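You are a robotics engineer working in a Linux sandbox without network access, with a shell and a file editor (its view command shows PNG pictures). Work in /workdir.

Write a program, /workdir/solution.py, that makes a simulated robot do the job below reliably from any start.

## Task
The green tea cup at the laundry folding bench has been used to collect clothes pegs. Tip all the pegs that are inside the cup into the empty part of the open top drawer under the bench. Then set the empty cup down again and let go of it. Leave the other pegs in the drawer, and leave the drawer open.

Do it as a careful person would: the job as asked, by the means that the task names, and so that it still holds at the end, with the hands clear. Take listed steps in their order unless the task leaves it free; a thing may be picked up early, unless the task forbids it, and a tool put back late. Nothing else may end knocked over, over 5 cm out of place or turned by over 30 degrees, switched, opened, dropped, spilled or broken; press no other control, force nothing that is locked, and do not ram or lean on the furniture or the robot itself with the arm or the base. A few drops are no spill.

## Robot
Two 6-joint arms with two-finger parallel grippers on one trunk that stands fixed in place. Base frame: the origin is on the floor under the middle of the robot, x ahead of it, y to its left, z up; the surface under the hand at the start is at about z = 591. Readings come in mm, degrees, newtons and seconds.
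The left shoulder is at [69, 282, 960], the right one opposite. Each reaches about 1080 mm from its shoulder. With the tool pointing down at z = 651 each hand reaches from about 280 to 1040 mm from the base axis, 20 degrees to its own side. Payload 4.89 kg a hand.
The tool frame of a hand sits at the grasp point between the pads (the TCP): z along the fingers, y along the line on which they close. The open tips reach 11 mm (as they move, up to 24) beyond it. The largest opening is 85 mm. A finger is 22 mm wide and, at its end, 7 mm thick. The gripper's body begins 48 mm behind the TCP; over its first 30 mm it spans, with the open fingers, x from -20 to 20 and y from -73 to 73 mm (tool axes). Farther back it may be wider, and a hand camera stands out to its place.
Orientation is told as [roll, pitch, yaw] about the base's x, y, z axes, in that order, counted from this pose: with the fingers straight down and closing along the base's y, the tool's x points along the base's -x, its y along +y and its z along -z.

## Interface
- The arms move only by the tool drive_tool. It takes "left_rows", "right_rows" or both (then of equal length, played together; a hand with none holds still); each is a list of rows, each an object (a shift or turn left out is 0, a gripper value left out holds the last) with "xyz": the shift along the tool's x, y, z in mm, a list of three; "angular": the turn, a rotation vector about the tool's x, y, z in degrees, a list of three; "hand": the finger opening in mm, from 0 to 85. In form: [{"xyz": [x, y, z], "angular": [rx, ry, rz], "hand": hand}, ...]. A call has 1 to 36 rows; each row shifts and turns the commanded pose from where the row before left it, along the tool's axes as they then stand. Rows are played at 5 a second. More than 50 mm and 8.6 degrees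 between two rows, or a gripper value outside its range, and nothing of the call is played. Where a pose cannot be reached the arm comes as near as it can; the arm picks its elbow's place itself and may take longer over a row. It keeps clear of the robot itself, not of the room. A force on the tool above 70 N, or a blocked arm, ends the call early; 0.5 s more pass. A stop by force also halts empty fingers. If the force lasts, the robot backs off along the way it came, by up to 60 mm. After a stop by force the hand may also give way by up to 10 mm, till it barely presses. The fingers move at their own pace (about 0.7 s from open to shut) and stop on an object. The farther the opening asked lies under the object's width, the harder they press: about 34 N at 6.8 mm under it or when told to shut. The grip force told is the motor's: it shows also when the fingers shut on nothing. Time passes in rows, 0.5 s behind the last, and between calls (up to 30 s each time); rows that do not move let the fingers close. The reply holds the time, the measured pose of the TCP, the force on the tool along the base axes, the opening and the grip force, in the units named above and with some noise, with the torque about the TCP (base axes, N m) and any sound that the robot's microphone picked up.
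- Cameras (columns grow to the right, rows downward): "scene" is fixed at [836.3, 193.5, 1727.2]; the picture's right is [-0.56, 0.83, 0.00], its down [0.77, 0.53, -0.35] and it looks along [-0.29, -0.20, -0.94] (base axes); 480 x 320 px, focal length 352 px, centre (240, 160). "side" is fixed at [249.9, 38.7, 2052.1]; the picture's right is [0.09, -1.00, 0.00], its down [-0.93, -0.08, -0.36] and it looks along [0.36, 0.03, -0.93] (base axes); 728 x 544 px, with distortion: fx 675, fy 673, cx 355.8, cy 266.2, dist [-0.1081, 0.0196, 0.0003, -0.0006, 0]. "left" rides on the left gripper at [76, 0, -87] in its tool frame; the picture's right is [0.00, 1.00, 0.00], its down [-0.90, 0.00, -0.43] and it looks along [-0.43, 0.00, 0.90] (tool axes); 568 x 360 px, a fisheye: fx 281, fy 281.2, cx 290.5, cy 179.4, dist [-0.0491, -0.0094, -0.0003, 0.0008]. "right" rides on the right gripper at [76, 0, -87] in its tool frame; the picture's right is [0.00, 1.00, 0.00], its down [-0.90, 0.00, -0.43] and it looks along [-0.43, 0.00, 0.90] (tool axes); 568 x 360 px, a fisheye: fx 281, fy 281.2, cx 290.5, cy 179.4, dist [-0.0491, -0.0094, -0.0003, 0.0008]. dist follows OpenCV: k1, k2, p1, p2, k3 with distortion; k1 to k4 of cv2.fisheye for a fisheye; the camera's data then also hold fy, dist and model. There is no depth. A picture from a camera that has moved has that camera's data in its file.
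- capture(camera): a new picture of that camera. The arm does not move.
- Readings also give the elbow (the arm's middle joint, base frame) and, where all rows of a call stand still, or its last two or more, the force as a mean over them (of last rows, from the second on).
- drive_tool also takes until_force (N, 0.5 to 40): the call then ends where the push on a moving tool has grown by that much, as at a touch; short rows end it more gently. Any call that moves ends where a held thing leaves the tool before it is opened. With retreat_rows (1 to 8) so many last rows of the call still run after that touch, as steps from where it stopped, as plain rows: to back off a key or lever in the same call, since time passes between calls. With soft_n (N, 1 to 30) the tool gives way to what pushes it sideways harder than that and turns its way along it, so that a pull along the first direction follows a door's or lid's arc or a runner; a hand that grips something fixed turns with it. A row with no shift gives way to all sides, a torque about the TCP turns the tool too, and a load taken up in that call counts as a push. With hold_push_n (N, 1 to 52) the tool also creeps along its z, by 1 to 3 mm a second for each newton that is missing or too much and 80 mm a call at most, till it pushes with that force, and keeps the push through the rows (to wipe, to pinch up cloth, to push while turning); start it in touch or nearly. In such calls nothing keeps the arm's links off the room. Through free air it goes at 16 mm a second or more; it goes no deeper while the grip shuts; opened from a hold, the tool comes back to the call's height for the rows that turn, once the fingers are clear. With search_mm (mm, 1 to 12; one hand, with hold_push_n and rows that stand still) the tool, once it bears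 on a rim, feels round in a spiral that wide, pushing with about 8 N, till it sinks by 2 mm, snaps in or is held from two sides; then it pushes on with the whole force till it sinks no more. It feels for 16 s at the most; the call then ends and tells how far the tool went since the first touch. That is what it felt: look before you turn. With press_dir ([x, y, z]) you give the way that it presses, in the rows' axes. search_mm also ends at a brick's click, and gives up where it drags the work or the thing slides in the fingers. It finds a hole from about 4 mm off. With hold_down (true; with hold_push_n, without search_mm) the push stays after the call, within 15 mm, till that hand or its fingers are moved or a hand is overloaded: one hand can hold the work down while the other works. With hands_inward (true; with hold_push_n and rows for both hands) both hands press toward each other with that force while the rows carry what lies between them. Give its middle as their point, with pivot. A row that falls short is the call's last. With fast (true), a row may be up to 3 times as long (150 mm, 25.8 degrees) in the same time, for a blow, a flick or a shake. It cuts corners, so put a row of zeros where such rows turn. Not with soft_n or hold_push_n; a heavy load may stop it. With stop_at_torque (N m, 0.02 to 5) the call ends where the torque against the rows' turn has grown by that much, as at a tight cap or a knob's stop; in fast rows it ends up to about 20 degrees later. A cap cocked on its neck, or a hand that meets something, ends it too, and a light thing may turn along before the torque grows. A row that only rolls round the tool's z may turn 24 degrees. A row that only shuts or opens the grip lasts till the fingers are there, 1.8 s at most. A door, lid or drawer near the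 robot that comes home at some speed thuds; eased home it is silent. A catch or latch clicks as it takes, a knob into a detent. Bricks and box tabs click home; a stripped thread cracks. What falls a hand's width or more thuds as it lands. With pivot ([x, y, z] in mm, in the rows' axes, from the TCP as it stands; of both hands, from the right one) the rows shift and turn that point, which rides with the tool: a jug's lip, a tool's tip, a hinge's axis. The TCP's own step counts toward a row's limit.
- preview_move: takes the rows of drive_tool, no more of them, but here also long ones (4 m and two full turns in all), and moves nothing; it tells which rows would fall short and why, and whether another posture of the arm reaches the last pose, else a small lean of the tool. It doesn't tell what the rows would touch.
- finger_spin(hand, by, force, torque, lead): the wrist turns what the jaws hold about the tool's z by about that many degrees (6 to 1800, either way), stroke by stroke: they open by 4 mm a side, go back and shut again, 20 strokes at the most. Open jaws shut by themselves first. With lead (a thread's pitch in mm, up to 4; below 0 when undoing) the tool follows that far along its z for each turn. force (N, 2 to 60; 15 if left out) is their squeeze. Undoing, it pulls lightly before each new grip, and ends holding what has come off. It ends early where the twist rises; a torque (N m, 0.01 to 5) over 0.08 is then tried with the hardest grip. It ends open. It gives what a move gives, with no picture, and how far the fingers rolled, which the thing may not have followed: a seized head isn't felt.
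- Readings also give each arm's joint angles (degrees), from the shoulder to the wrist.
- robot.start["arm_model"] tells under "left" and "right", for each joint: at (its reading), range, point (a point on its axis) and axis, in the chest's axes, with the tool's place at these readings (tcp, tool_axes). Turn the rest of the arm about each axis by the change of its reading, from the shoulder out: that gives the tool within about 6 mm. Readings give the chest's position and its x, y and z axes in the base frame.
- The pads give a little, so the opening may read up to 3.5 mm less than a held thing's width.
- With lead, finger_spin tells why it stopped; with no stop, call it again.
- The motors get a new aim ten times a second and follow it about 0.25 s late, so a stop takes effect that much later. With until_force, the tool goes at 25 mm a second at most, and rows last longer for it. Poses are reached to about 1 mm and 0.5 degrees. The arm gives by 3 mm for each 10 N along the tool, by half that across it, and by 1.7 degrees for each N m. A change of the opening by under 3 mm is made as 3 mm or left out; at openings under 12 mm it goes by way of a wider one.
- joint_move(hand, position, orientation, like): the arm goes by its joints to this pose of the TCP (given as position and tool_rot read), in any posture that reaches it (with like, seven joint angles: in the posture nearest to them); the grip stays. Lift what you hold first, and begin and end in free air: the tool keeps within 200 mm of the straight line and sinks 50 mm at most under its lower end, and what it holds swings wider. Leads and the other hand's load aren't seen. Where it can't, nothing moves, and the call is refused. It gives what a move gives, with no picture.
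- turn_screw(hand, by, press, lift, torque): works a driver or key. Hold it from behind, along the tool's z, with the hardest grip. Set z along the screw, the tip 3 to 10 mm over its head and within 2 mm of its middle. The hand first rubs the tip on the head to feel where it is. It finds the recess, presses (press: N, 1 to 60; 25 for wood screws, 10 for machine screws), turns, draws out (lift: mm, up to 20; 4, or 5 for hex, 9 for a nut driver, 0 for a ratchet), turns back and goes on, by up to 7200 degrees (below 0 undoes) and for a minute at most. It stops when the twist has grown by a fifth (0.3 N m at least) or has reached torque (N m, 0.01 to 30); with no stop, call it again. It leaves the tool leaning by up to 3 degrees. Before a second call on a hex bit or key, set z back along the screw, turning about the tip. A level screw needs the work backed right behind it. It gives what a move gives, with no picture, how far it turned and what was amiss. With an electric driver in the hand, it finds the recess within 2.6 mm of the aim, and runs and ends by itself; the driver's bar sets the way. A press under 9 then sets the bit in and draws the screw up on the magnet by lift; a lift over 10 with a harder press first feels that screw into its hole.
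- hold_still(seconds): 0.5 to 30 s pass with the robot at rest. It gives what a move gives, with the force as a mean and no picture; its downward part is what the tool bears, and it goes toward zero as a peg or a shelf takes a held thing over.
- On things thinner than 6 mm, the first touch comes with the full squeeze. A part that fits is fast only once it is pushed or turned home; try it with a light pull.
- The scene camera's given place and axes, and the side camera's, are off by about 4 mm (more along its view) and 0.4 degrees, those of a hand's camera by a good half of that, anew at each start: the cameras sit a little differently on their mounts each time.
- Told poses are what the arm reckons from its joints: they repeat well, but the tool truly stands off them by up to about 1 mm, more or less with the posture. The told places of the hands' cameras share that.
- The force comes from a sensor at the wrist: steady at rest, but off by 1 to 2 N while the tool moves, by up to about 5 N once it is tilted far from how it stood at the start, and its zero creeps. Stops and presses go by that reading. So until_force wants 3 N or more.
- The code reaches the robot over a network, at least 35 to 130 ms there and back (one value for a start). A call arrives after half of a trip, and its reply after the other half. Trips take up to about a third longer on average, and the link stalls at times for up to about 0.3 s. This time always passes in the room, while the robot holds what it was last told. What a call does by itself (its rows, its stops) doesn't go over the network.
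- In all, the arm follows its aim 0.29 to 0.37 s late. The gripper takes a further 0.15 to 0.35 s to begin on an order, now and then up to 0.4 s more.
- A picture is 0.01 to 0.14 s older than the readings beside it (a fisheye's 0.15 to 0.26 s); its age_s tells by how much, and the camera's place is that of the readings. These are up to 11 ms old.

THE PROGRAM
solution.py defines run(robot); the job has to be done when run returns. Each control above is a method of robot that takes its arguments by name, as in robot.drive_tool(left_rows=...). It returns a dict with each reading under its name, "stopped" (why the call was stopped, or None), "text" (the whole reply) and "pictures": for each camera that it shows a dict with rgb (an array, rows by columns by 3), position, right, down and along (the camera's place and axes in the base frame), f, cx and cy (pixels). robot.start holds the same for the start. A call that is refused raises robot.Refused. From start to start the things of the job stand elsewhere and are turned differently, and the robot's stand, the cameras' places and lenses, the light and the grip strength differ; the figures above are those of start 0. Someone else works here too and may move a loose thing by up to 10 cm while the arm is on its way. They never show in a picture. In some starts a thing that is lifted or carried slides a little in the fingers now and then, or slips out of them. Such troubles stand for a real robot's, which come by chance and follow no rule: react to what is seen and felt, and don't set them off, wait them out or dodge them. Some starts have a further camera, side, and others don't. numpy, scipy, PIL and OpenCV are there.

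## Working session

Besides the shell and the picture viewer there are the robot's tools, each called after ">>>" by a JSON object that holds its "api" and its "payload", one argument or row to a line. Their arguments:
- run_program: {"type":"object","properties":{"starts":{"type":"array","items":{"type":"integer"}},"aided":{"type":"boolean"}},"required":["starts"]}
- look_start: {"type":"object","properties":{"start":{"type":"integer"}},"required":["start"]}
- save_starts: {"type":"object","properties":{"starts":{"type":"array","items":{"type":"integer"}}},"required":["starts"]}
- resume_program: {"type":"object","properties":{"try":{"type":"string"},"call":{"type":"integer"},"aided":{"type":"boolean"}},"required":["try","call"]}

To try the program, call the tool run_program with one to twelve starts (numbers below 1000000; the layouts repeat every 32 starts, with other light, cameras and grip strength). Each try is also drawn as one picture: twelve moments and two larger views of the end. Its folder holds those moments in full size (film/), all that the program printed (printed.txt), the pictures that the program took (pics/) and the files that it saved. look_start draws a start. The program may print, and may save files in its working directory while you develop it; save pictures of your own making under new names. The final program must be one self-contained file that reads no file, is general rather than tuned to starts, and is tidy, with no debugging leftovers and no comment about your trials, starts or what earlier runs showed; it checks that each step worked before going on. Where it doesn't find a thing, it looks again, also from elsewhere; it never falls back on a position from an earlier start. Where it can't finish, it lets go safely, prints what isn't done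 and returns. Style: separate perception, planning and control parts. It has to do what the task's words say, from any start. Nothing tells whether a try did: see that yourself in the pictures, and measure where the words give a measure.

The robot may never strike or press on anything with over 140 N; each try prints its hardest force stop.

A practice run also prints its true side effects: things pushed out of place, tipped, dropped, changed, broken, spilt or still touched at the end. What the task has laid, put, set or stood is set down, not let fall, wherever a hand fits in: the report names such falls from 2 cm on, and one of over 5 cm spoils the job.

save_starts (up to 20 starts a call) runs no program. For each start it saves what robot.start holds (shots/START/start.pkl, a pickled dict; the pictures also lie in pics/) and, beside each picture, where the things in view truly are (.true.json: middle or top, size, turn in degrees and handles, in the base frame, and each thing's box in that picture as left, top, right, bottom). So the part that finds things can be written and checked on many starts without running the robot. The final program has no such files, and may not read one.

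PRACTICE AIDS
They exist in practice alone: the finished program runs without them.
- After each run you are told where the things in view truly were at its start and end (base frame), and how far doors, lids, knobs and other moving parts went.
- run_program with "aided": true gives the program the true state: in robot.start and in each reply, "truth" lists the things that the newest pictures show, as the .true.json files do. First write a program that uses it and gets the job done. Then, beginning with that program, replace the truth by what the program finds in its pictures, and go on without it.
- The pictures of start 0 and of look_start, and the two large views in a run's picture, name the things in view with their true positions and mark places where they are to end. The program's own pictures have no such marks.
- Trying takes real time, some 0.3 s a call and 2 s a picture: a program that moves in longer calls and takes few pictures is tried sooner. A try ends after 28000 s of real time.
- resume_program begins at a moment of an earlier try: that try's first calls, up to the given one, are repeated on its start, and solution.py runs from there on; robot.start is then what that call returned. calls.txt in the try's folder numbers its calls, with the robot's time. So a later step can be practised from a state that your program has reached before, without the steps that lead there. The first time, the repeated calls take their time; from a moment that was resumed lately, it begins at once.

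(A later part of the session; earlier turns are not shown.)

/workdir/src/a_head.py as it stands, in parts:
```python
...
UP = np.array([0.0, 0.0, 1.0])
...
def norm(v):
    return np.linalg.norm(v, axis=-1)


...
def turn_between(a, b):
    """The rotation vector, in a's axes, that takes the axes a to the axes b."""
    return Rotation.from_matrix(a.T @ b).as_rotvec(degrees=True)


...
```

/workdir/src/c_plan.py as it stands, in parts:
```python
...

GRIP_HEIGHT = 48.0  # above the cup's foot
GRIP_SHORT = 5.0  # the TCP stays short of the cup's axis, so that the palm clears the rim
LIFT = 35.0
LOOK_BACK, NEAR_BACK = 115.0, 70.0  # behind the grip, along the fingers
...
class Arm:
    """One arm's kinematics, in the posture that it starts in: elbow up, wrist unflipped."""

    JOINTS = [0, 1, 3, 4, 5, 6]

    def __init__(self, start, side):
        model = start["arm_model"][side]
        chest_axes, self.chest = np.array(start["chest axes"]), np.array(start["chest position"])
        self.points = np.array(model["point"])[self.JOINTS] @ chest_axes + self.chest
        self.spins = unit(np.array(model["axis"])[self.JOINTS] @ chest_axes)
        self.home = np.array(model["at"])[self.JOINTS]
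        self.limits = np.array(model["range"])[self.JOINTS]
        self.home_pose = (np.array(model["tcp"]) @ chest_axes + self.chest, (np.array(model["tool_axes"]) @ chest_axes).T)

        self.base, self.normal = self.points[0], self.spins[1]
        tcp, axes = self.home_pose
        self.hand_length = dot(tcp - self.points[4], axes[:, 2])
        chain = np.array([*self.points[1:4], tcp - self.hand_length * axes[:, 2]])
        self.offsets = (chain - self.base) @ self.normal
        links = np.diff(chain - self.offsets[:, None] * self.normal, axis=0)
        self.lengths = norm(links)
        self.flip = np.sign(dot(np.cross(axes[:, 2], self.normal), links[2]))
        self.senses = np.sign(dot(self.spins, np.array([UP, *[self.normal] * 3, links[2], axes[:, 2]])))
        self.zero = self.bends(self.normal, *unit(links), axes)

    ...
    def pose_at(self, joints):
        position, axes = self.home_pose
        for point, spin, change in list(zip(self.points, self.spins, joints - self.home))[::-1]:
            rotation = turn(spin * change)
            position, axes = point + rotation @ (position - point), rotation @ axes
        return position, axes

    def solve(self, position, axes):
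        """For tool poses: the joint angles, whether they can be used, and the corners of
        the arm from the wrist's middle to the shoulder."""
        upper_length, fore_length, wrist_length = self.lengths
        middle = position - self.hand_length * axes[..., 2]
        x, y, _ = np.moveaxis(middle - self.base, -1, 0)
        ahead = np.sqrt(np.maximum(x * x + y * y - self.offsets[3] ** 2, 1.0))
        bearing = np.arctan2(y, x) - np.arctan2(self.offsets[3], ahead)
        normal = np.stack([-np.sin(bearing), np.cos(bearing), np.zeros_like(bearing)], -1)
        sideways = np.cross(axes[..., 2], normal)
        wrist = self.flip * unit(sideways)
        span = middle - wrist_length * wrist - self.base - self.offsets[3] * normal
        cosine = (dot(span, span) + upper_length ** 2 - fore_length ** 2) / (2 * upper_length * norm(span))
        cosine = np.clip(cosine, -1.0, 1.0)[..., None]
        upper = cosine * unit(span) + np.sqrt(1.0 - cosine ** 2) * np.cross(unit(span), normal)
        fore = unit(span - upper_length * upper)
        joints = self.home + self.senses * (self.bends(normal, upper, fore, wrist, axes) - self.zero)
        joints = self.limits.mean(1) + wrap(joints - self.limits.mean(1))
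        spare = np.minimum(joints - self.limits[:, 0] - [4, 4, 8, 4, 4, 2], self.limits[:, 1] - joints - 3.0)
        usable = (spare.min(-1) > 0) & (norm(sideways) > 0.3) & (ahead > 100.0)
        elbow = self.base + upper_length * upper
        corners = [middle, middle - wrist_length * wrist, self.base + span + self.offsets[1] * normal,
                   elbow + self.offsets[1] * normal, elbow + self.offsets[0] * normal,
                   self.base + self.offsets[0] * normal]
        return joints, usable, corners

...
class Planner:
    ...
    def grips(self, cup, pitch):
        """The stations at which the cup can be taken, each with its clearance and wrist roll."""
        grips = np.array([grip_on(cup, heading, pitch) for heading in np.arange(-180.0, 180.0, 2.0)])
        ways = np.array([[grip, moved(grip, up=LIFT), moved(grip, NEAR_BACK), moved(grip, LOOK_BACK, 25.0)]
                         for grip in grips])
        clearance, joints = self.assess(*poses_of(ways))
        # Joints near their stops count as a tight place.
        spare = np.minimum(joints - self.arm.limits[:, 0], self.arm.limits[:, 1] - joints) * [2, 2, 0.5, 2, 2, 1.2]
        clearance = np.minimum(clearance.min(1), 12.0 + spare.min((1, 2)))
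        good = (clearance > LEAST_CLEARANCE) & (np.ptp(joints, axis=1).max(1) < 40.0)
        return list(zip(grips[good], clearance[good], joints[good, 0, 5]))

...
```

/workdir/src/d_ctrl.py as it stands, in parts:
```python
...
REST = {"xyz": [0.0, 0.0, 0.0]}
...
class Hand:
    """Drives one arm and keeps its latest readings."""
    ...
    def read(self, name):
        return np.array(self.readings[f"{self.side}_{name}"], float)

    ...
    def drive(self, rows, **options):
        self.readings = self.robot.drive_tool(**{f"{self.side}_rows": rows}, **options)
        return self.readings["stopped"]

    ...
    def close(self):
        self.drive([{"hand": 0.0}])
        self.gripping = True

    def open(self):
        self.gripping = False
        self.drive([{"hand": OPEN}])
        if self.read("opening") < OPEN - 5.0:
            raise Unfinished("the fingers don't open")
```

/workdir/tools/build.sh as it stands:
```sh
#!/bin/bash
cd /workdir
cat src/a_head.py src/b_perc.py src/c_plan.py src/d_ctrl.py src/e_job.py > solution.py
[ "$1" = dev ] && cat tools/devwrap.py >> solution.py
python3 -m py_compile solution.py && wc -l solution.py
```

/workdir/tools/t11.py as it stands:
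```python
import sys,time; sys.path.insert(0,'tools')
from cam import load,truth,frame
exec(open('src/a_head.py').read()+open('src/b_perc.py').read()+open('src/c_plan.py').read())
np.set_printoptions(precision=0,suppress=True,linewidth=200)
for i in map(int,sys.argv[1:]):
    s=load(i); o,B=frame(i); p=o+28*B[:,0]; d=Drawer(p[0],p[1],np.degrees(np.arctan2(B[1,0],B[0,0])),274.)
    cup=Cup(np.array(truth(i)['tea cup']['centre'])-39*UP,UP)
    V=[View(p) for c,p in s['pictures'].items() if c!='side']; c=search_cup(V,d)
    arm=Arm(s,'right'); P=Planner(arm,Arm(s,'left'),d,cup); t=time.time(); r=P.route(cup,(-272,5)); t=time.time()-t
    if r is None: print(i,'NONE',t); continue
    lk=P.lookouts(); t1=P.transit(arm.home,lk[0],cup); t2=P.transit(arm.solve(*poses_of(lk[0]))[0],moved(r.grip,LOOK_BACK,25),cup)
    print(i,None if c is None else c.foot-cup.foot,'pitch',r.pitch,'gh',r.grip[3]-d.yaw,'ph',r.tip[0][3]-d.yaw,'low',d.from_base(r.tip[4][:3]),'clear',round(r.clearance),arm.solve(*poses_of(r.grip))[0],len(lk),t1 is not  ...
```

>>> {"api": "run_program", "payload": {
  "starts": [0],
  "aided": true
}}

```text
start 0: the program ran to its end; ended at 16 s after 104 calls; force stops 0; side effects: none; picture: runs/006_start0/film.png
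truly, at the start (base frame, mm): tea cup middle [921.0, -24.0, 911.0], turned 62.0 degrees; laundry chest top drawer middle [535.0, 25.0, 644.0], slid to 300.0 (shut 0.0, open 420.0); clothes peg middle [924.0, -34.0, 909.0], turned 83.0 degrees; clothes peg middle [924.0, -40.0, 907.0], turned 83.0 degrees; hand towel middle [729.0, 303.0, 853.0], its own corners [[705.0, 561.0, 854.0], [483.0, 358.0, 853.0], [751.0, 57.0, 854.0], [974.0, 261.0, 854.0]], 100% lying open
truly, at the end (base frame, mm): tea cup middle [921.0, -24.0, 911.0], turned 62.0 degrees; laundry chest top drawer middle [535.0, 25.0, 644.0], slid to 300.0 (shut 0.0, open 420.0); clothes peg middle [924.0, -34.0, 909.0], turned 83.0 degrees; clothes peg middle [924.0, -40.0, 907.0], turned 83.0 degrees; hand towel middle [729.0, 303.0, 853.0], its own corners [[705.0, 561.0, 854.0], [483.0, 358.0, 853.0], [751.0, 57.0, 854.0], [974.0, 261.0, 854.0]], 100% lying open
truly, parts that move: laundry chest top drawer slides from 0 (shut) to 420 (open) mm: 300 at the start, 300 to 300 on the way, 300 at the end
q6=-170: 20:ok  40:ok  60:ok  75:ok  90:ok  105:ok  120:ok  135:ok  150:ok  165:ok  180:ok  200:ok  
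q6=-135: 20:146  40:154  60:154  75:151  90:148  105:148  120:148  135:148  150:148  165:148  180:151  200:154  
q6=-90: 20:144  40:156  60:158  75:156  90:156  105:154  120:154  135:154  150:154  165:154  180:154  200:156  
q6=-45: 20:ok  40:ok  60:ok  75:ok  90:ok  105:ok  120:ok  135:ok  150:ok  165:ok  180:ok  200:ok  
q6=0: 20:ok  40:ok  60:ok  75:ok  90:ok  105:ok  120:ok  135:ok  150:ok  165:ok  180:ok  200:ok  
q6=90: 20:144  40:156  60:158  75:156  90:156  105:154  120:154  135:154  150:154  165:154  180:154  200:156  
low q6=-170: 0:ok  20:ok  40:ok  60:ok  75:ok  90:ok  120:ok  150:ok  
low q6=-135: 0:ok  20:ok  40:ok  60:ok  75:ok  90:ok  120:ok  150:ok  
low q6=-90: 0:ok  20:ok  40:ok  60:ok  75:ok  90:ok  120:ok  150:ok  
low q6=0: 0:ok  20:ok  40:ok  60:ok  75:ok  90:ok  120:ok  150:ok
```

```bash
cd /workdir && cat > exp/e3.py <<'EOF'
import re,time
def run(robot):
    np.set_printoptions(precision=1, suppress=True, linewidth=200)
    for side in ('right','left'):
        h=Hand(robot,side); arm=h.arm
        def prev(qs):
            p,R=h.pose; rows=[]
            for q in qs:
                P,Q=arm.pose_at(np.array(q,float)); rows.append({'xyz':((P-p)@R).tolist(),'angular':turn_between(R,Q).tolist()}); p,R=P,Q
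            return robot.preview_move(**{side+'_rows':rows})['text']
        for q4 in (10,30,100,140,170) if side=='right' else (140,):
            line=f'{side} q4={q4}: '
            for q6 in (range(-170,-35,10) if side=='right' else range(-170,171,15)):
                q=np.array([-20,20,60,q4,124,float(q6)])
                qs=[h.joints+(q-h.joints)*s for s in np.linspace(0,1,13)[1:]]
                fs=list(np.arange(130,165,1.5))
                qs+=[[*q[:4],f,q6] for f in fs]
                try: t=prev(qs)
                except robot.Refused as e: t='REF'+str(e); print(t); continue
                m=re.search(r'row (\d+)',t)
                k=int(m.group(1)) if m else None
                line+=f'{q6}:'+('ok' if k is None else (f'early{k}' if k<=12 else f'{fs[k-13]:.0f}'))+('' if k is None or 'body' in t else '?')+'  '
            print(line)
EOF
cat src/a_head.py src/b_perc.py src/c_plan.py src/d_ctrl.py exp/e3.py > solution.py
```

```text
(no output)
```

>>> {"api": "run_program", "payload": {
  "starts": [0],
  "aided": true
}}

```text
start 0: the program ran to its end; ended at 14 s after 93 calls; force stops 0; side effects: none; picture: runs/007_start0/film.png
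truly, at the start (base frame, mm): tea cup middle [921.0, -24.0, 911.0], turned 62.0 degrees; laundry chest top drawer middle [535.0, 25.0, 644.0], slid to 300.0 (shut 0.0, open 420.0); clothes peg middle [924.0, -34.0, 909.0], turned 83.0 degrees; clothes peg middle [924.0, -40.0, 907.0], turned 83.0 degrees; hand towel middle [729.0, 303.0, 853.0], its own corners [[705.0, 561.0, 854.0], [483.0, 358.0, 853.0], [751.0, 57.0, 854.0], [974.0, 261.0, 854.0]], 100% lying open
truly, at the end (base frame, mm): tea cup middle [921.0, -24.0, 911.0], turned 62.0 degrees; laundry chest top drawer middle [535.0, 25.0, 644.0], slid to 300.0 (shut 0.0, open 420.0); clothes peg middle [924.0, -34.0, 909.0], turned 83.0 degrees; clothes peg middle [924.0, -40.0, 907.0], turned 83.0 degrees; hand towel middle [729.0, 303.0, 853.0], its own corners [[705.0, 561.0, 854.0], [483.0, 358.0, 853.0], [751.0, 57.0, 854.0], [974.0, 261.0, 854.0]], 100% lying open
truly, parts that move: laundry chest top drawer slides from 0 (shut) to 420 (open) mm: 300 at the start, 300 to 300 on the way, 300 at the end
right q4=10: -170:ok  -160:ok  -150:ok  -140:133  -130:132  -120:133  -110:132  -100:133  -90:136  -80:140  -70:145  -60:150  -50:157  -40:164  
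right q4=30: -170:ok  -160:ok  -150:160  -140:154  -130:150  -120:148  -110:150  -100:148  -90:150  -80:154  -70:158  -60:ok  -50:ok  -40:ok  
right q4=100: -170:ok  -160:ok  -150:151  -140:148  -130:150  -120:148  -110:150  -100:151  -90:154  -80:158  -70:163  -60:ok  -50:ok  -40:ok  
right q4=140: -170:ok  -160:ok  -150:152  -140:148  -130:148  -120:148  -110:148  -100:150  -90:152  -80:156  -70:162  -60:ok  -50:ok  -40:ok  
right q4=170: -170:ok  -160:ok  -150:ok  -140:150  -130:148  -120:150  -110:148  -100:150  -90:152  -80:157  -70:162  -60:ok  -50:ok  -40:ok  
left q4=140: -170:ok  -155:ok  -140:148  -125:148  -110:146  -95:151  -80:156  -65:163  -50:ok  -35:ok  -20:ok  -5:ok  10:ok  25:ok  40:148  55:148  70:146  85:151  100:156  115:163  130:ok  145:ok  160:ok
```

```bash
cd /workdir && cat > exp/e4.py <<'EOF'
def run(robot):
    np.set_printoptions(precision=1, suppress=True, linewidth=200)
    h=Hand(robot,'right')
    def show(tag):
        r=robot.capture(camera='right'); c=[x for x in r['truth'] if x['name']=='tea cup'][0]
        p,R=h.pose; ctr=np.array(c['centre']); 
        a=(ctr-p)@R; u=UP@R; t=-a[0]/u[0]
        print(tag,'centre',ctr,c['tilt'],'short %.1f height %.1f'%((a+t*u)[2],39+t),h.read('opening'),h.read('contact_force'))
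    h.drive([REST]); show('0')
    for k in range(7):
        h.drive([{'xyz':[0,0,3]},REST]); show(k)
        if k in(2,4):
            h.close(); show('closed'); h.open(); show('opened')
EOF
cat src/a_head.py src/b_perc.py src/c_plan.py src/d_ctrl.py exp/e4.py > solution.py; sed -n 7,10p runs/004_start4/calls.txt
```

```text
7 22.2 s capture
8 24.6 s drive_tool
9 24.7 s capture
10 26.8 s drive_tool
```

>>> {"api": "resume_program", "payload": {
  "try": "004_start4",
  "call": 8,
  "aided": true
}}

```text
start 4: the program ran to its end; ended at 44 s after 24 calls; force stops 0; side effects: yunomi is still touched; picture: runs/008_start4/film.png
truly, at the start (base frame, mm): tea cup middle [990.0, -55.0, 911.0], turned -4.0 degrees; laundry chest top drawer middle [535.0, -45.0, 644.0], slid to 300.0 (shut 0.0, open 420.0); hand towel middle [729.0, 233.0, 853.0], its own corners [[705.0, 490.0, 854.0], [483.0, 287.0, 853.0], [751.0, -14.0, 854.0], [974.0, 190.0, 854.0]], 100% lying open
truly, at the end (base frame, mm): tea cup middle [996.0, -58.0, 910.0], turned -5.0 degrees; laundry chest top drawer middle [535.0, -45.0, 644.0], slid to 300.0 (shut 0.0, open 420.0); clothes peg middle [999.0, -65.0, 906.0], turned 29.0 degrees; clothes peg middle [994.0, -68.0, 906.0], turned 27.0 degrees; clothes peg jaw middle [1002.0, -64.0, 907.0], turned to 5.7 degrees (shut 0.0, open 17.0); clothes peg jaw middle [1007.0, -61.0, 906.0], turned to 5.5 degrees (shut 0.0, open 17.0); handkerchief middle [1122.0, -191.0, 872.0], its own corners [[1313.0, -183.0, 873.0], [1122.0, -6.0, 873.0], [941.0, -197.0, 872.0], [1132.0, -373.0, 874.0]], 100% lying open; ironing pad middle [1124.0, -191.0, 861.0], turned 135.0 degrees; hand towel middle [729.0, 233.0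, 853.0], its own corners [[705.0, 490.0, 854.0], [483.0, 287.0, 853.0], [751.0, -14.0, 854.0], [974.0, 190.0, 854.0]], 100% lying open; iron heat dial middle [1407.0, -99.0, 929.0], turned to 0.0 degrees (shut 0.0, open 270.0); iron middle [1397.0, -89.0, 926.0], turned -45.0 degrees; wiping cloth middle [997.0, 361.0, 856.0], its own corners [[927.0, 504.0, 853.0], [925.0, 501.0, 860.0], [1134.0, 288.0, 859.0], [1137.0, 291.0, 853.0]], 53% lying open
truly, parts that move: laundry chest top drawer slides from 0 (shut) to 420 (open) mm: 300 at the start, 300 to 300 on the way, 300 at the end; clothes peg jaw turns from 0 (shut) to 17 (open) degrees: 5.7 at the start, 5.7 to 5.7 on the way, 5.7 at the end; iron heat dial turns from 0 (shut) to 270 (open) degrees: 0 at the start, 0 to 0 on the way, 0 at the end; clothes peg jaw turns from 0 (shut) to 17 (open) degrees: 5.7 at the start, 5.7 to 5.7 on the way, 5.7 at the end; clothes peg jaw turns from 0 (shut) to 17 (open) degrees: 5.6 at the start, 5.6 to 5.6 on the way, 5.6 at the end; clothes peg jaw turns from 0 (shut) to 17 (open) degrees: 5.7 at the start, 5.7 to 5.7 on the way, 5.7 at the end; clothes peg jaw turns from 0 (shut) to 17 (open) degrees: 5.7 at the start, 5.7 to 5.7 on the way, 5.7 at the end; clothes peg jaw turns from 0 (shut) to 17 (open) degrees: 5.6 at the start, 5.6 to 5.6 on the way, 5.6 at the end
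0 centre [990. -55. 911.] 0 short 5.3 height 49.0 85.1 [0.1 1.8 0.3]
0 centre [990. -55. 911.] 0 short 2.3 height 48.8 85.1 [-0.1  1.5  0.2]
1 centre [990. -55. 911.] 0 short -0.3 height 48.6 85.1 [0.2 1.8 0.4]
2 centre [990. -55. 911.] 0 short -3.6 height 49.2 85.1 [0.2 1.7 0.3]
closed centre [990. -55. 911.] 0 short -3.4 height 49.2 65.5 [0.  1.8 0.1]
opened centre [990. -55. 911.] 0 short -3.4 height 49.2 84.8 [ 0.   2.  -0.2]
3 centre [990. -56. 911.] 0 short -5.1 height 49.3 84.8 [-0.7  2.1  2. ]
4 centre [992. -56. 910.] 0 short -4.9 height 49.9 84.8 [-2.5  3.   6.2]
closed centre [992. -56. 910.] 0 short -5.5 height 50.3 65.5 [-1.7  2.6  6.5]
opened centre [992. -56. 911.] 0 short -5.4 height 49.8 84.8 [-0.4  1.7  0.9]
5 centre [993. -56. 910.] 0 short -6.1 height 50.9 84.8 [-3.7  3.   7. ]
6 centre [996. -58. 910.] 0 short -4.8 height 50.0 84.8 [-3.2  4.2  9.4]
```

```bash
cd /workdir && python3 - <<'EOF'
s=open('src/c_plan.py').read()
s=s.replace('''GRIP_HEIGHT = 48.0  # above the cup's foot
GRIP_SHORT = 5.0  # the TCP stays short of the cup's axis, so that the palm clears the rim
''','''GRIP_HEIGHT = 50.0  # above the cup's foot
GRIP_SHORT = 0.0
''')
s=s.replace('''        self.limits = np.array(model["range"])[self.JOINTS]
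''','''        self.limits = np.array(model["range"])[self.JOINTS]
        self.limits[4] = np.clip(self.limits[4], 90.0 - 72.0, self.MOST_FOLD)
''')
s=s.replace('''    JOINTS = [0, 1, 3, 4, 5, 6]
''','''    JOINTS = [0, 1, 3, 4, 5, 6]
    MOST_FOLD = 146.0  # of the fifth joint; beyond it the open fingers come too near the wrist
''')
s=s.replace("usable = (spare.min(-1) > 0) & (norm(sideways) > 0.3) & (ahead > 100.0)","usable = (spare.min(-1) > 0) & (ahead > 100.0)")
s=s.replace("* [2, 2, 0.5, 2, 2, 1.2]","* [2, 2, 0.5, 2, 2.5, 1.2]")
open('src/c_plan.py','w').write(s)
EOF
(OMP_NUM_THREADS=1 python3 tools/t11.py $(seq 0 15) > /tmp/a.txt &  OMP_NUM_THREADS=1 python3 tools/t11.py $(seq 16 31) > /tmp/b.txt; wait); cat /tmp/a.txt /tmp/b.txt; tools/build.sh dev
```

```text
0 [ 8.  0. -7.] pitch 32.0 gh -77.0 ph -80.0 low [157. -67. 672.] clear 26 [  27.   68.   41.  149.  137. -138.] 6 True True 2.0
1 [-4. -2. -7.] pitch 32.0 gh -73.0 ph -80.0 low [157. -67. 672.] clear 25 [  22.   75.   28.  149.  131. -148.] 6 True True 2.1
2 [ 2. -5. -7.] pitch 32.0 gh -81.0 ph -80.0 low [157. -67. 672.] clear 26 [  24.   71.   35.  145.  137. -138.] 6 True True 2.0
3 [-14.   2.  -7.] pitch 32.0 gh -77.0 ph -80.0 low [157. -67. 672.] clear 27 [  27.   65.   49.  153.  136. -139.] 6 True True 2.0
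4 [-12.  -0.  -7.] pitch 32.0 gh -71.0 ph -80.0 low [157. -67. 672.] clear 24 [  23.   76.   27.  149.  129. -149.] 6 True True 2.0
5 [-6.  8. -7.] pitch 32.0 gh -79.0 ph -80.0 low [157. -67. 672.] clear 26 [  25.   66.   46.  151.  137. -138.] 6 True True 2.0
6 [11. -2. -7.] pitch 32.0 gh -74.0 ph -80.0 low [135. -67. 672.] clear 24 [ -16.   38.  105.  183.  136. -140.] 3 True True 2.0
7 [13.  4. -7.] pitch 32.0 gh -81.0 ph -80.0 low [157. -67. 672.] clear 26 [  21.   58.   63.  162.  135. -141.] 3 True True 2.0
8 [-5.  9. -7.] pitch 32.0 gh -77.0 ph -80.0 low [157. -67. 672.] clear 26 [  27.   67.   44.  150.  137. -138.] 6 True True 1.9
9 [-3.  0. -7.] pitch 32.0 gh -51.0 ph -80.0 low [157. -67. 672.] clear 23 [  20.   78.   25.  158.  112. -166.] 3 True True 1.9
10 [ 5. -2. -7.] pitch 32.0 gh -79.0 ph -80.0 low [157. -67. 672.] clear 25 [  26.   62.   54.  155.  137. -137.] 3 True True 1.9
11 [ 4. -8. -7.] pitch 32.0 gh -73.0 ph -80.0 low [157. -67. 672.] clear 25 [  26.   75.   29.  146.  134. -143.] 3 True True 1.9
12 [ 6. -3. -7.] pitch 32.0 gh -81.0 ph -80.0 low [157. -67. 672.] clear 26 [  23.   63.   51.  154.  137. -139.] 6 True True 1.9
13 [-11.  -1.  -7.] pitch 32.0 gh -61.0 ph -80.0 low [157. -67. 672.] clear 25 [  21.   76.   28.  156.  121. -158.] 3 True True 1.9
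14 [-4.  5. -7.] pitch 28.0 gh -51.0 ph -80.0 low [135. -67. 672.] clear 21 [  20.   81.   21.  161.  113. -167.] 6 True True 1.9
15 [ 6. -8. -7.] pitch 32.0 gh -67.0 ph -80.0 low [157. -67. 672.] clear 25 [  24.   75.   29.  152.  127. -151.] 6 True True 1.9
16 [18. -2. -7.] pitch 32.0 gh -81.0 ph -80.0 low [157. -67. 672.] clear 24 [  25.   70.   37.  145.  138. -137.] 3 True True 2.1
17 [ -3. -10.  -7.] pitch 32.0 gh -72.0 ph -80.0 low [135. -67. 672.] clear 25 [ -17.   29.  125.  196.  134. -143.] 3 True True 2.1
18 [-3.  1. -7.] pitch 32.0 gh -77.0 ph -80.0 low [157. -67. 672.] clear 26 [  27.   67.   44.  150.  137. -139.] 6 True True 1.9
19 [10.  3. -7.] pitch 32.0 gh -81.0 ph -80.0 low [157. -67. 672.] clear 25 [  24.   72.   33.  144.  137. -137.] 3 True True 1.9
20 [-2.  1. -7.] pitch 32.0 gh -51.0 ph -80.0 low [157. -67. 672.] clear 25 [  22.   76.   28.  159.  113. -165.] 3 True True 1.9
21 [ 3.  6. -7.] pitch 32.0 gh -79.0 ph -80.0 low [157. -67. 672.] clear 25 [  26.   61.   56.  156.  137. -138.] 3 True True 1.9
22 [20. -4. -7.] pitch 32.0 gh -79.0 ph -80.0 low [157. -67. 672.] clear 24 [  24.   75.   28.  143.  136. -139.] 6 True True 1.9
23 [ 2. -2. -7.] pitch 32.0 gh -63.0 ph -80.0 low [157. -67. 672.] clear 26 [  19.   54.   74.  179.  121. -158.] 3 True True 2.0
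24 [-0. 14. -7.] pitch 32.0 gh -71.0 ph -80.0 low [157. -67. 672.] clear 25 [  23.   75.   29.  150.  130. -148.] 3 True True 1.9
25 [ 2. -4. -7.] pitch 32.0 gh -74.0 ph -90.0 low [181. -67. 672.] clear 20 [ -19.   26.  129.  198.  134. -143.] 6 True True 1.9
26 [-1.  2. -7.] pitch 32.0 gh -71.0 ph -80.0 low [157. -67. 672.] clear 25 [  22.   75.   29.  151.  129. -149.] 6 True True 1.9
27 [13.  5. -7.] pitch 32.0 gh -77.0 ph -80.0 low [157. -67. 672.] clear 25 [  22.   75.   28.  146.  133. -144.] 3 True True 1.9
28 [-5.  9. -7.] pitch 20.0 gh -5.0 ph 100.0 low [ 183. -225.  754.] clear 13 [ 14.  82.  24. 174.  66. 171.] 6 True True 1.8
29 [-1. -0. -7.] pitch 32.0 gh -61.0 ph -80.0 low [157. -67. 672.] clear 25 [  21.   76.   28.  156.  121. -158.] 3 True True 1.8
30 [18.  5. -7.] pitch 32.0 gh -79.0 ph -80.0 low [157. -67. 672.] clear 24 [  22.   75.   28.  144.  135. -141.] 3 True True 1.9
31 [-3.  7. -7.] pitch 32.0 gh -81.0 ph -80.0 low [157. -67. 672.] clear 25 [  24.   66.   45.  150.  137. -138.] 6 True True 1.8
913 solution.py
```

>>> {"api": "run_program", "payload": {
  "starts": [6,7,8,9,10,11,12,13,14,15,25,28],
  "aided": true
}}

```text
start 6: the program ran to its end; ended at 69 s after 26 calls; force stops 0; side effects: none; picture: runs/009_start6/film.png
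truly, at the start (base frame, mm): tea cup middle [704.0, -650.0, 911.0], turned -27.0 degrees; laundry chest top drawer middle [396.0, -310.0, 644.0], slid to 300.0 (shut 0.0, open 420.0); clothes peg middle [704.0, -658.0, 907.0], turned 7.0 degrees; clothes peg middle [700.0, -659.0, 907.0], turned 6.0 degrees; clothes peg jaw middle [709.0, -658.0, 908.0], turned to 5.7 degrees (shut 0.0, open 17.0)
truly, at the end (base frame, mm): tea cup middle [706.0, -653.0, 911.0], turned -34.0 degrees; laundry chest top drawer middle [396.0, -310.0, 644.0], slid to 300.0 (shut 0.0, open 420.0); clothes peg middle [417.0, -447.0, 596.0], turned 47.0 degrees; clothes peg middle [414.0, -451.0, 596.0], turned 48.0 degrees
truly, parts that move: laundry chest top drawer slides from 0 (shut) to 420 (open) mm: 300 at the start, 300 to 300 on the way, 300 at the end; clothes peg jaw turns from 0 (shut) to 17 (open) degrees: 5.7 at the start, 5.7 to 5.7 on the way, 5.7 at the end; clothes peg jaw turns from 0 (shut) to 17 (open) degrees: 5.7 at the start, 5.7 to 5.7 on the way, 5.7 at the end; clothes peg jaw turns from 0 (shut) to 17 (open) degrees: 5.6 at the start, 5.6 to 5.6 on the way, 5.6 at the end; iron heat dial turns from 0 (shut) to 270 (open) degrees: 0 at the start, 0 to 0 on the way, 0 at the end; clothes peg jaw turns from 0 (shut) to 17 (open) degrees: 5.7 at the start, 5.7 to 5.7 on the way, 5.7 at the end; clothes peg jaw turns from 0 (shut) to 17 (open) degrees: 5.6 at the start, 5.6 to 5.6 on the way, 5.6 at the end; clothes peg jaw turns from 0 (shut) to 17 (open) degrees: 5.7 at the start, 5.7 to 5.7 on the way, 5.7 at the end
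1, -1.2, 0.1] open 85.1 0.1  
  [4] capture right [('tea cup', [704.0, -650.0, 911.0], 0)]
search Cup(foot=array([ 706.5, -657. ,  865. ]), axis=array([0., 0., 1.]))
look Cup(foot=array([ 706.1, -655.4,  869.4]), axis=array([0., 0., 1.])) [0.8] 5.666758761203057
  [5] drive_tool t=21.3 7 right [689.1, -598.4, 956.8] F [-1.1, -0.9, 0.1] open 85.1 0.1  
  [6] capture right [('tea cup', [704.0, -650.0, 911.0], 0)]
near Cup(foot=array([ 705.9, -654.4,  870.5]), axis=array([ 0., -0.,  1.])) [0.8 0.7]
  [7] drive_tool t=23.7 8 right [706.1, -654.3, 920.5] F [-1.1, -0.8, -0.1] open 85.1 0.1  
  [8] capture right [('tea cup', [704.0, -650.0, 911.0], 0)]
at (Cup(foot=array([ 706. , -655.2,  870.1]), axis=array([ 0., -0.,  1.])), array([0.8]))
  [9] drive_tool t=25.9 1 right [706.1, -654.0, 920.7] F [-1.0, -0.9, 0.0] open 65.5 42.7  
  [10] drive_tool t=27.9 6 right [705.7, -654.9, 955.4] F [-1.2, -1.0, -2.1] open 65.5 42.5  
  [11] capture right [('tea cup', [705.0, -651.0, 946.0], 0)]
  [12] drive_tool t=33.1 22 right [359.9, -348.2, 977.7] F [0.4, -0.4, -2.0] open 65.5 42.8  
  [13] capture right [('tea cup', [359.0, -338.0, 976.0], 62)]
  [14] drive_tool t=36.9 15 right [361.3, -354.6, 669.0] F [-0.5, 1.0, -1.7] open 64.4 37.1  
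  [15] drive_tool t=43.8 31 right [367.9, -389.8, 738.5] F [-1.6, 2.0, -3.8] open 64.4 37.2  
  [16] capture right [('tea cup', [366.0, -382.0, 744.0], 129)]
  [17] drive_tool t=50.0 27 right [359.7, -345.9, 978.1] F [0.0, 0.0, -2.1] open 64.4 37.0  
  [18] capture right [('tea cup', [358.0, -337.0, 973.0], 61)]
  [19] drive_tool t=55.1 22 right [707.5, -653.8, 954.7] F [-1.2, -0.9, -1.7] open 64.4 36.9  
  [20] capture right [('tea cup', [708.0, -652.0, 945.0], 1)]
  [21] drive_tool t=58.6 19 right [706.4, -654.3, 921.4] F [-0.5, -1.0, -1.0] open 64.4 37.2 stopped in row 14 (right hand): the force on the tool changed by as much as was asked; the commanded pose now lies on the row's line, as far along as the tool got 
touch True [0.5 0.1 0.9]
  [22] drive_tool t=60.1 1 right [706.4, -654.3, 921.5] F [-1.0, -1.0, 0.1] open 85.1 0.1  
  [23] drive_tool t=63.2 12 right [678.6, -560.7, 1006.0] F [-0.6, -1.4, -0.6] open 85.1 0.0  
  [24] capture right [('tea cup', [706.0, -653.0, 911.0], 0)]
released (Cup(foot=array([ 703.7, -659. ,  863.2]), axis=array([ 0.1, -0.1,  1. ])), array([0.8]))
  [25] drive_tool t=68.5 22 right [382.4, -474.9, 1050.5] F [0.0, -0.7, -0.4] open 85.1 0.0  
  [26] capture right [('tea cup', [706.0, -653.0, 911.0], 0)]

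start 7: the program ran to its end; ended at 67 s after 26 calls; force stops 0; side effects: none; picture: runs/009_start7/film.png
truly, at the start (base frame, mm): tea cup middle [897.0, -137.0, 911.0], turned -94.0 degrees; laundry chest top drawer middle [535.0, -45.0, 644.0], slid to 300.0 (shut 0.0, open 420.0); clothes peg middle [888.0, -134.0, 908.0], turned -52.0 degrees; clothes peg middle [884.0, -129.0, 908.0], turned -52.0 degrees; hand towel middle [729.0, 233.0, 853.0], its own corners [[705.0, 490.0, 854.0], [483.0, 287.0, 853.0], [751.0, -14.0, 854.0], [974.0, 190.0, 854.0]], 100% lying open
truly, at the end (base frame, mm): tea cup middle [898.0, -137.0, 911.0], turned -94.0 degrees; laundry chest top drawer middle [535.0, -45.0, 644.0], slid to 300.0 (shut 0.0, open 420.0); clothes peg middle [665.0, -146.0, 596.0], turned 74.0 degrees; clothes peg middle [664.0, -151.0, 596.0], turned 77.0 degrees; hand towel middle [729.0, 233.0, 853.0], its own corners [[705.0, 490.0, 854.0], [483.0, 287.0, 853.0], [751.0, -14.0, 854.0], [974.0, 190.0, 854.0]], 100% lying open
truly, parts that move: laundry chest top drawer slides from 0 (shut) to 420 (open) mm: 300 at the start, 300 to 300 on the way, 300 at the end; clothes peg jaw turns from 0 (shut) to 17 (open) degrees: 5.7 at the start, 5.7 to 5.7 on the way, 5.7 at the end; clothes peg jaw turns from 0 (shut) to 17 (open) degrees: 5.6 at the start, 5.6 to 5.6 on the way, 5.6 at the end; clothes peg jaw turns from 0 (shut) to 17 (open) degrees: 5.7 at the start, 5.7 to 5.7 on the way, 5.7 at the end; clothes peg jaw turns from 0 (shut) to 17 (open) degrees: 5.6 at the start, 5.6 to 5.6 on the way, 5.6 at the end; clothes peg jaw turns from 0 (shut) to 17 (open) degrees: 5.7 at the start, 5.7 to 5.7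 on the way, 5.7 at the end; clothes peg jaw turns from 0 (shut) to 17 (open) degrees: 5.6 at the start, 5.6 to 5.6 on the way, 5.6 at the end; clothes peg jaw turns from 0 (shut) to 17 (open) degrees: -0 at the start, -0 to -0 on the way, -0 at the end
6.9, 1001.5] F [1.7, 0.2, 0.5] open 85.3 0.1  
  [4] capture right [('tea cup', [897.0, -137.0, 911.0], 0)]
search Cup(foot=array([ 899.2, -139.2,  865. ]), axis=array([0., 0., 1.]))
look Cup(foot=array([ 894.3, -134.8,  873.9]), axis=array([-0., -0.,  1.])) [0.8] 8.937062549766276
  [5] drive_tool t=22.0 9 right [842.5, -107.1, 961.2] F [0.5, 0.3, 1.2] open 85.3 0.0  
  [6] capture right [('tea cup', [897.0, -137.0, 911.0], 0)]
near Cup(foot=array([ 894.8, -135.3,  873.4]), axis=array([-0., -0.,  1.])) [0.8 0.8]
  [7] drive_tool t=24.3 8 right [894.7, -135.0, 922.3] F [0.7, -0.2, 1.0] open 85.3 0.0  
  [8] capture right [('tea cup', [897.0, -137.0, 911.0], 0)]
at (Cup(foot=array([ 895.4, -135.8,  873.5]), axis=array([-0., -0.,  1.])), array([0.8]))
  [9] drive_tool t=26.4 1 right [894.5, -135.0, 922.5] F [0.1, 0.3, 1.1] open 64.5 43.7  
  [10] drive_tool t=28.3 6 right [895.3, -135.5, 958.2] F [0.8, -0.3, -1.0] open 64.5 44.2  
  [11] capture right [('tea cup', [898.0, -138.0, 947.0], 0)]
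  [12] drive_tool t=33.2 21 right [550.6, -83.5, 977.7] F [0.8, 0.1, -1.6] open 64.5 43.8  
  [13] capture right [('tea cup', [544.0, -79.0, 970.0], 62)]
  [14] drive_tool t=36.9 15 right [557.2, -88.1, 668.2] F [0.3, -0.2, -1.8] open 64.5 44.1  
  [15] drive_tool t=43.7 31 right [586.2, -106.8, 738.7] F [-0.7, -0.7, -4.8] open 64.5 44.3  
  [16] capture right [('tea cup', [579.0, -102.0, 743.0], 130)]
  [17] drive_tool t=49.8 27 right [550.1, -82.6, 977.7] F [0.4, 0.5, -1.7] open 64.5 44.7  
  [18] capture right [('tea cup', [544.0, -79.0, 970.0], 62)]
  [19] drive_tool t=54.7 21 right [894.6, -134.9, 958.7] F [0.6, 0.3, -0.7] open 64.5 43.8  
  [20] capture right [('tea cup', [897.0, -137.0, 947.0], 1)]
  [21] drive_tool t=58.2 19 right [895.9, -135.1, 922.3] F [1.2, 0.2, 1.6] open 64.5 44.2 stopped in row 14 (right hand): the force on the tool changed by as much as was asked; the commanded pose now lies on the row's line, as far along as the tool got 
touch True [ 1.1  0.2 -1.1]
  [22] drive_tool t=59.5 1 right [895.8, -135.1, 922.3] F [0.5, 0.2, 1.7] open 85.3 0.0  
  [23] drive_tool t=62.5 12 right [808.6, -89.3, 1009.2] F [1.6, -0.1, 0.6] open 85.3 0.0  
  [24] capture right [('tea cup', [898.0, -137.0, 911.0], 0)]
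released (Cup(foot=array([ 897.6, -133.4,  870.3]), axis=array([ 0.1, -0.1,  1. ])), array([0.8]))
  [25] drive_tool t=67.3 20 right [643.6, -177.9, 1050.0] F [1.1, 0.5, -0.7] open 85.3 0.0  
  [26] capture right [('tea cup', [898.0, -137.0, 911.0], 0)]

start 8: the program ran to its end; ended at 69 s after 27 calls; force stops 0; side effects: none; picture: runs/009_start8/film.png
truly, at the start (base frame, mm): tea cup middle [914.0, -29.0, 911.0], turned -35.0 degrees; laundry chest top drawer middle [535.0, 25.0, 644.0], slid to 300.0 (shut 0.0, open 420.0); clothes peg middle [910.0, -32.0, 908.0], turned -32.0 degrees; clothes peg middle [906.0, -29.0, 908.0], turned -32.0 degrees; hand towel middle [729.0, 303.0, 853.0], its own corners [[705.0, 561.0, 854.0], [483.0, 358.0, 853.0], [751.0, 57.0, 854.0], [974.0, 261.0, 854.0]], 100% lying open
truly, at the end (base frame, mm): tea cup middle [915.0, -29.0, 911.0], turned -34.0 degrees; laundry chest top drawer middle [535.0, 25.0, 644.0], slid to 300.0 (shut 0.0, open 420.0); clothes peg middle [574.0, -36.0, 596.0], turned 61.0 degrees; clothes peg middle [572.0, -41.0, 596.0], turned 58.0 degrees; hand towel middle [729.0, 303.0, 853.0], its own corners [[705.0, 561.0, 854.0], [483.0, 358.0, 853.0], [751.0, 57.0, 854.0], [974.0, 261.0, 854.0]], 100% lying open
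truly, parts that move: laundry chest top drawer slides from 0 (shut) to 420 (open) mm: 300 at the start, 300 to 300 on the way, 300 at the end; clothes peg jaw turns from 0 (shut) to 17 (open) degrees: 5.8 at the start, 5.7 to 5.8 on the way, 5.7 at the end; clothes peg jaw turns from 0 (shut) to 17 (open) degrees: 5.7 at the start, 5.6 to 5.7 on the way, 5.6 at the end; clothes peg jaw turns from 0 (shut) to 17 (open) degrees: 5.7 at the start, 5.7 to 5.7 on the way, 5.7 at the end; clothes peg jaw turns from 0 (shut) to 17 (open) degrees: 5.6 at the start, 5.6 to 5.6 on the way, 5.6 at the end; clothes peg jaw turns from 0 (shut) to 17 (open) degrees: 5.7 at the start, 5.7 to 5.7 on the way, 5.7 at the end; clothes peg jaw turns from 0 (shut) to 17 (open) degrees: 5.5 at the start, 5.5 to 5.5 on the way, 5.5 at the end; clothes peg jaw turns from 0 (shut) to 17 (open) degrees: -0 at the start, -0 to -0 on the way, -0 at the end
l t=18.6 17 right [831.5, 22.5, 1001.5] F [0.6, 0.3, -1.7] open 85.3 0.0  
  [5] capture right [('tea cup', [914.0, -29.0, 911.0], 0)]
search Cup(foot=array([917.4, -32.3, 865. ]), axis=array([0., 0., 1.]))
look Cup(foot=array([917.4, -30.7, 868.5]), axis=array([ 0., -0.,  1.])) [0.7] 6.1070093425183565
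  [6] drive_tool t=22.4 6 right [867.1, 0.2, 956.4] F [0.9, 0.7, -1.8] open 85.3 0.0  
  [7] capture right [('tea cup', [914.0, -29.0, 911.0], 0)]
near Cup(foot=array([914.2, -29.9, 872.4]), axis=array([ 0., -0.,  1.])) [0.7 0.9]
  [8] drive_tool t=24.9 8 right [914.0, -29.0, 922.0] F [0.6, 0.7, -1.4] open 85.3 0.0  
  [9] capture right [('tea cup', [914.0, -29.0, 911.0], 0)]
at (Cup(foot=array([914.8, -29.9, 873. ]), axis=array([ 0., -0.,  1.])), array([0.9]))
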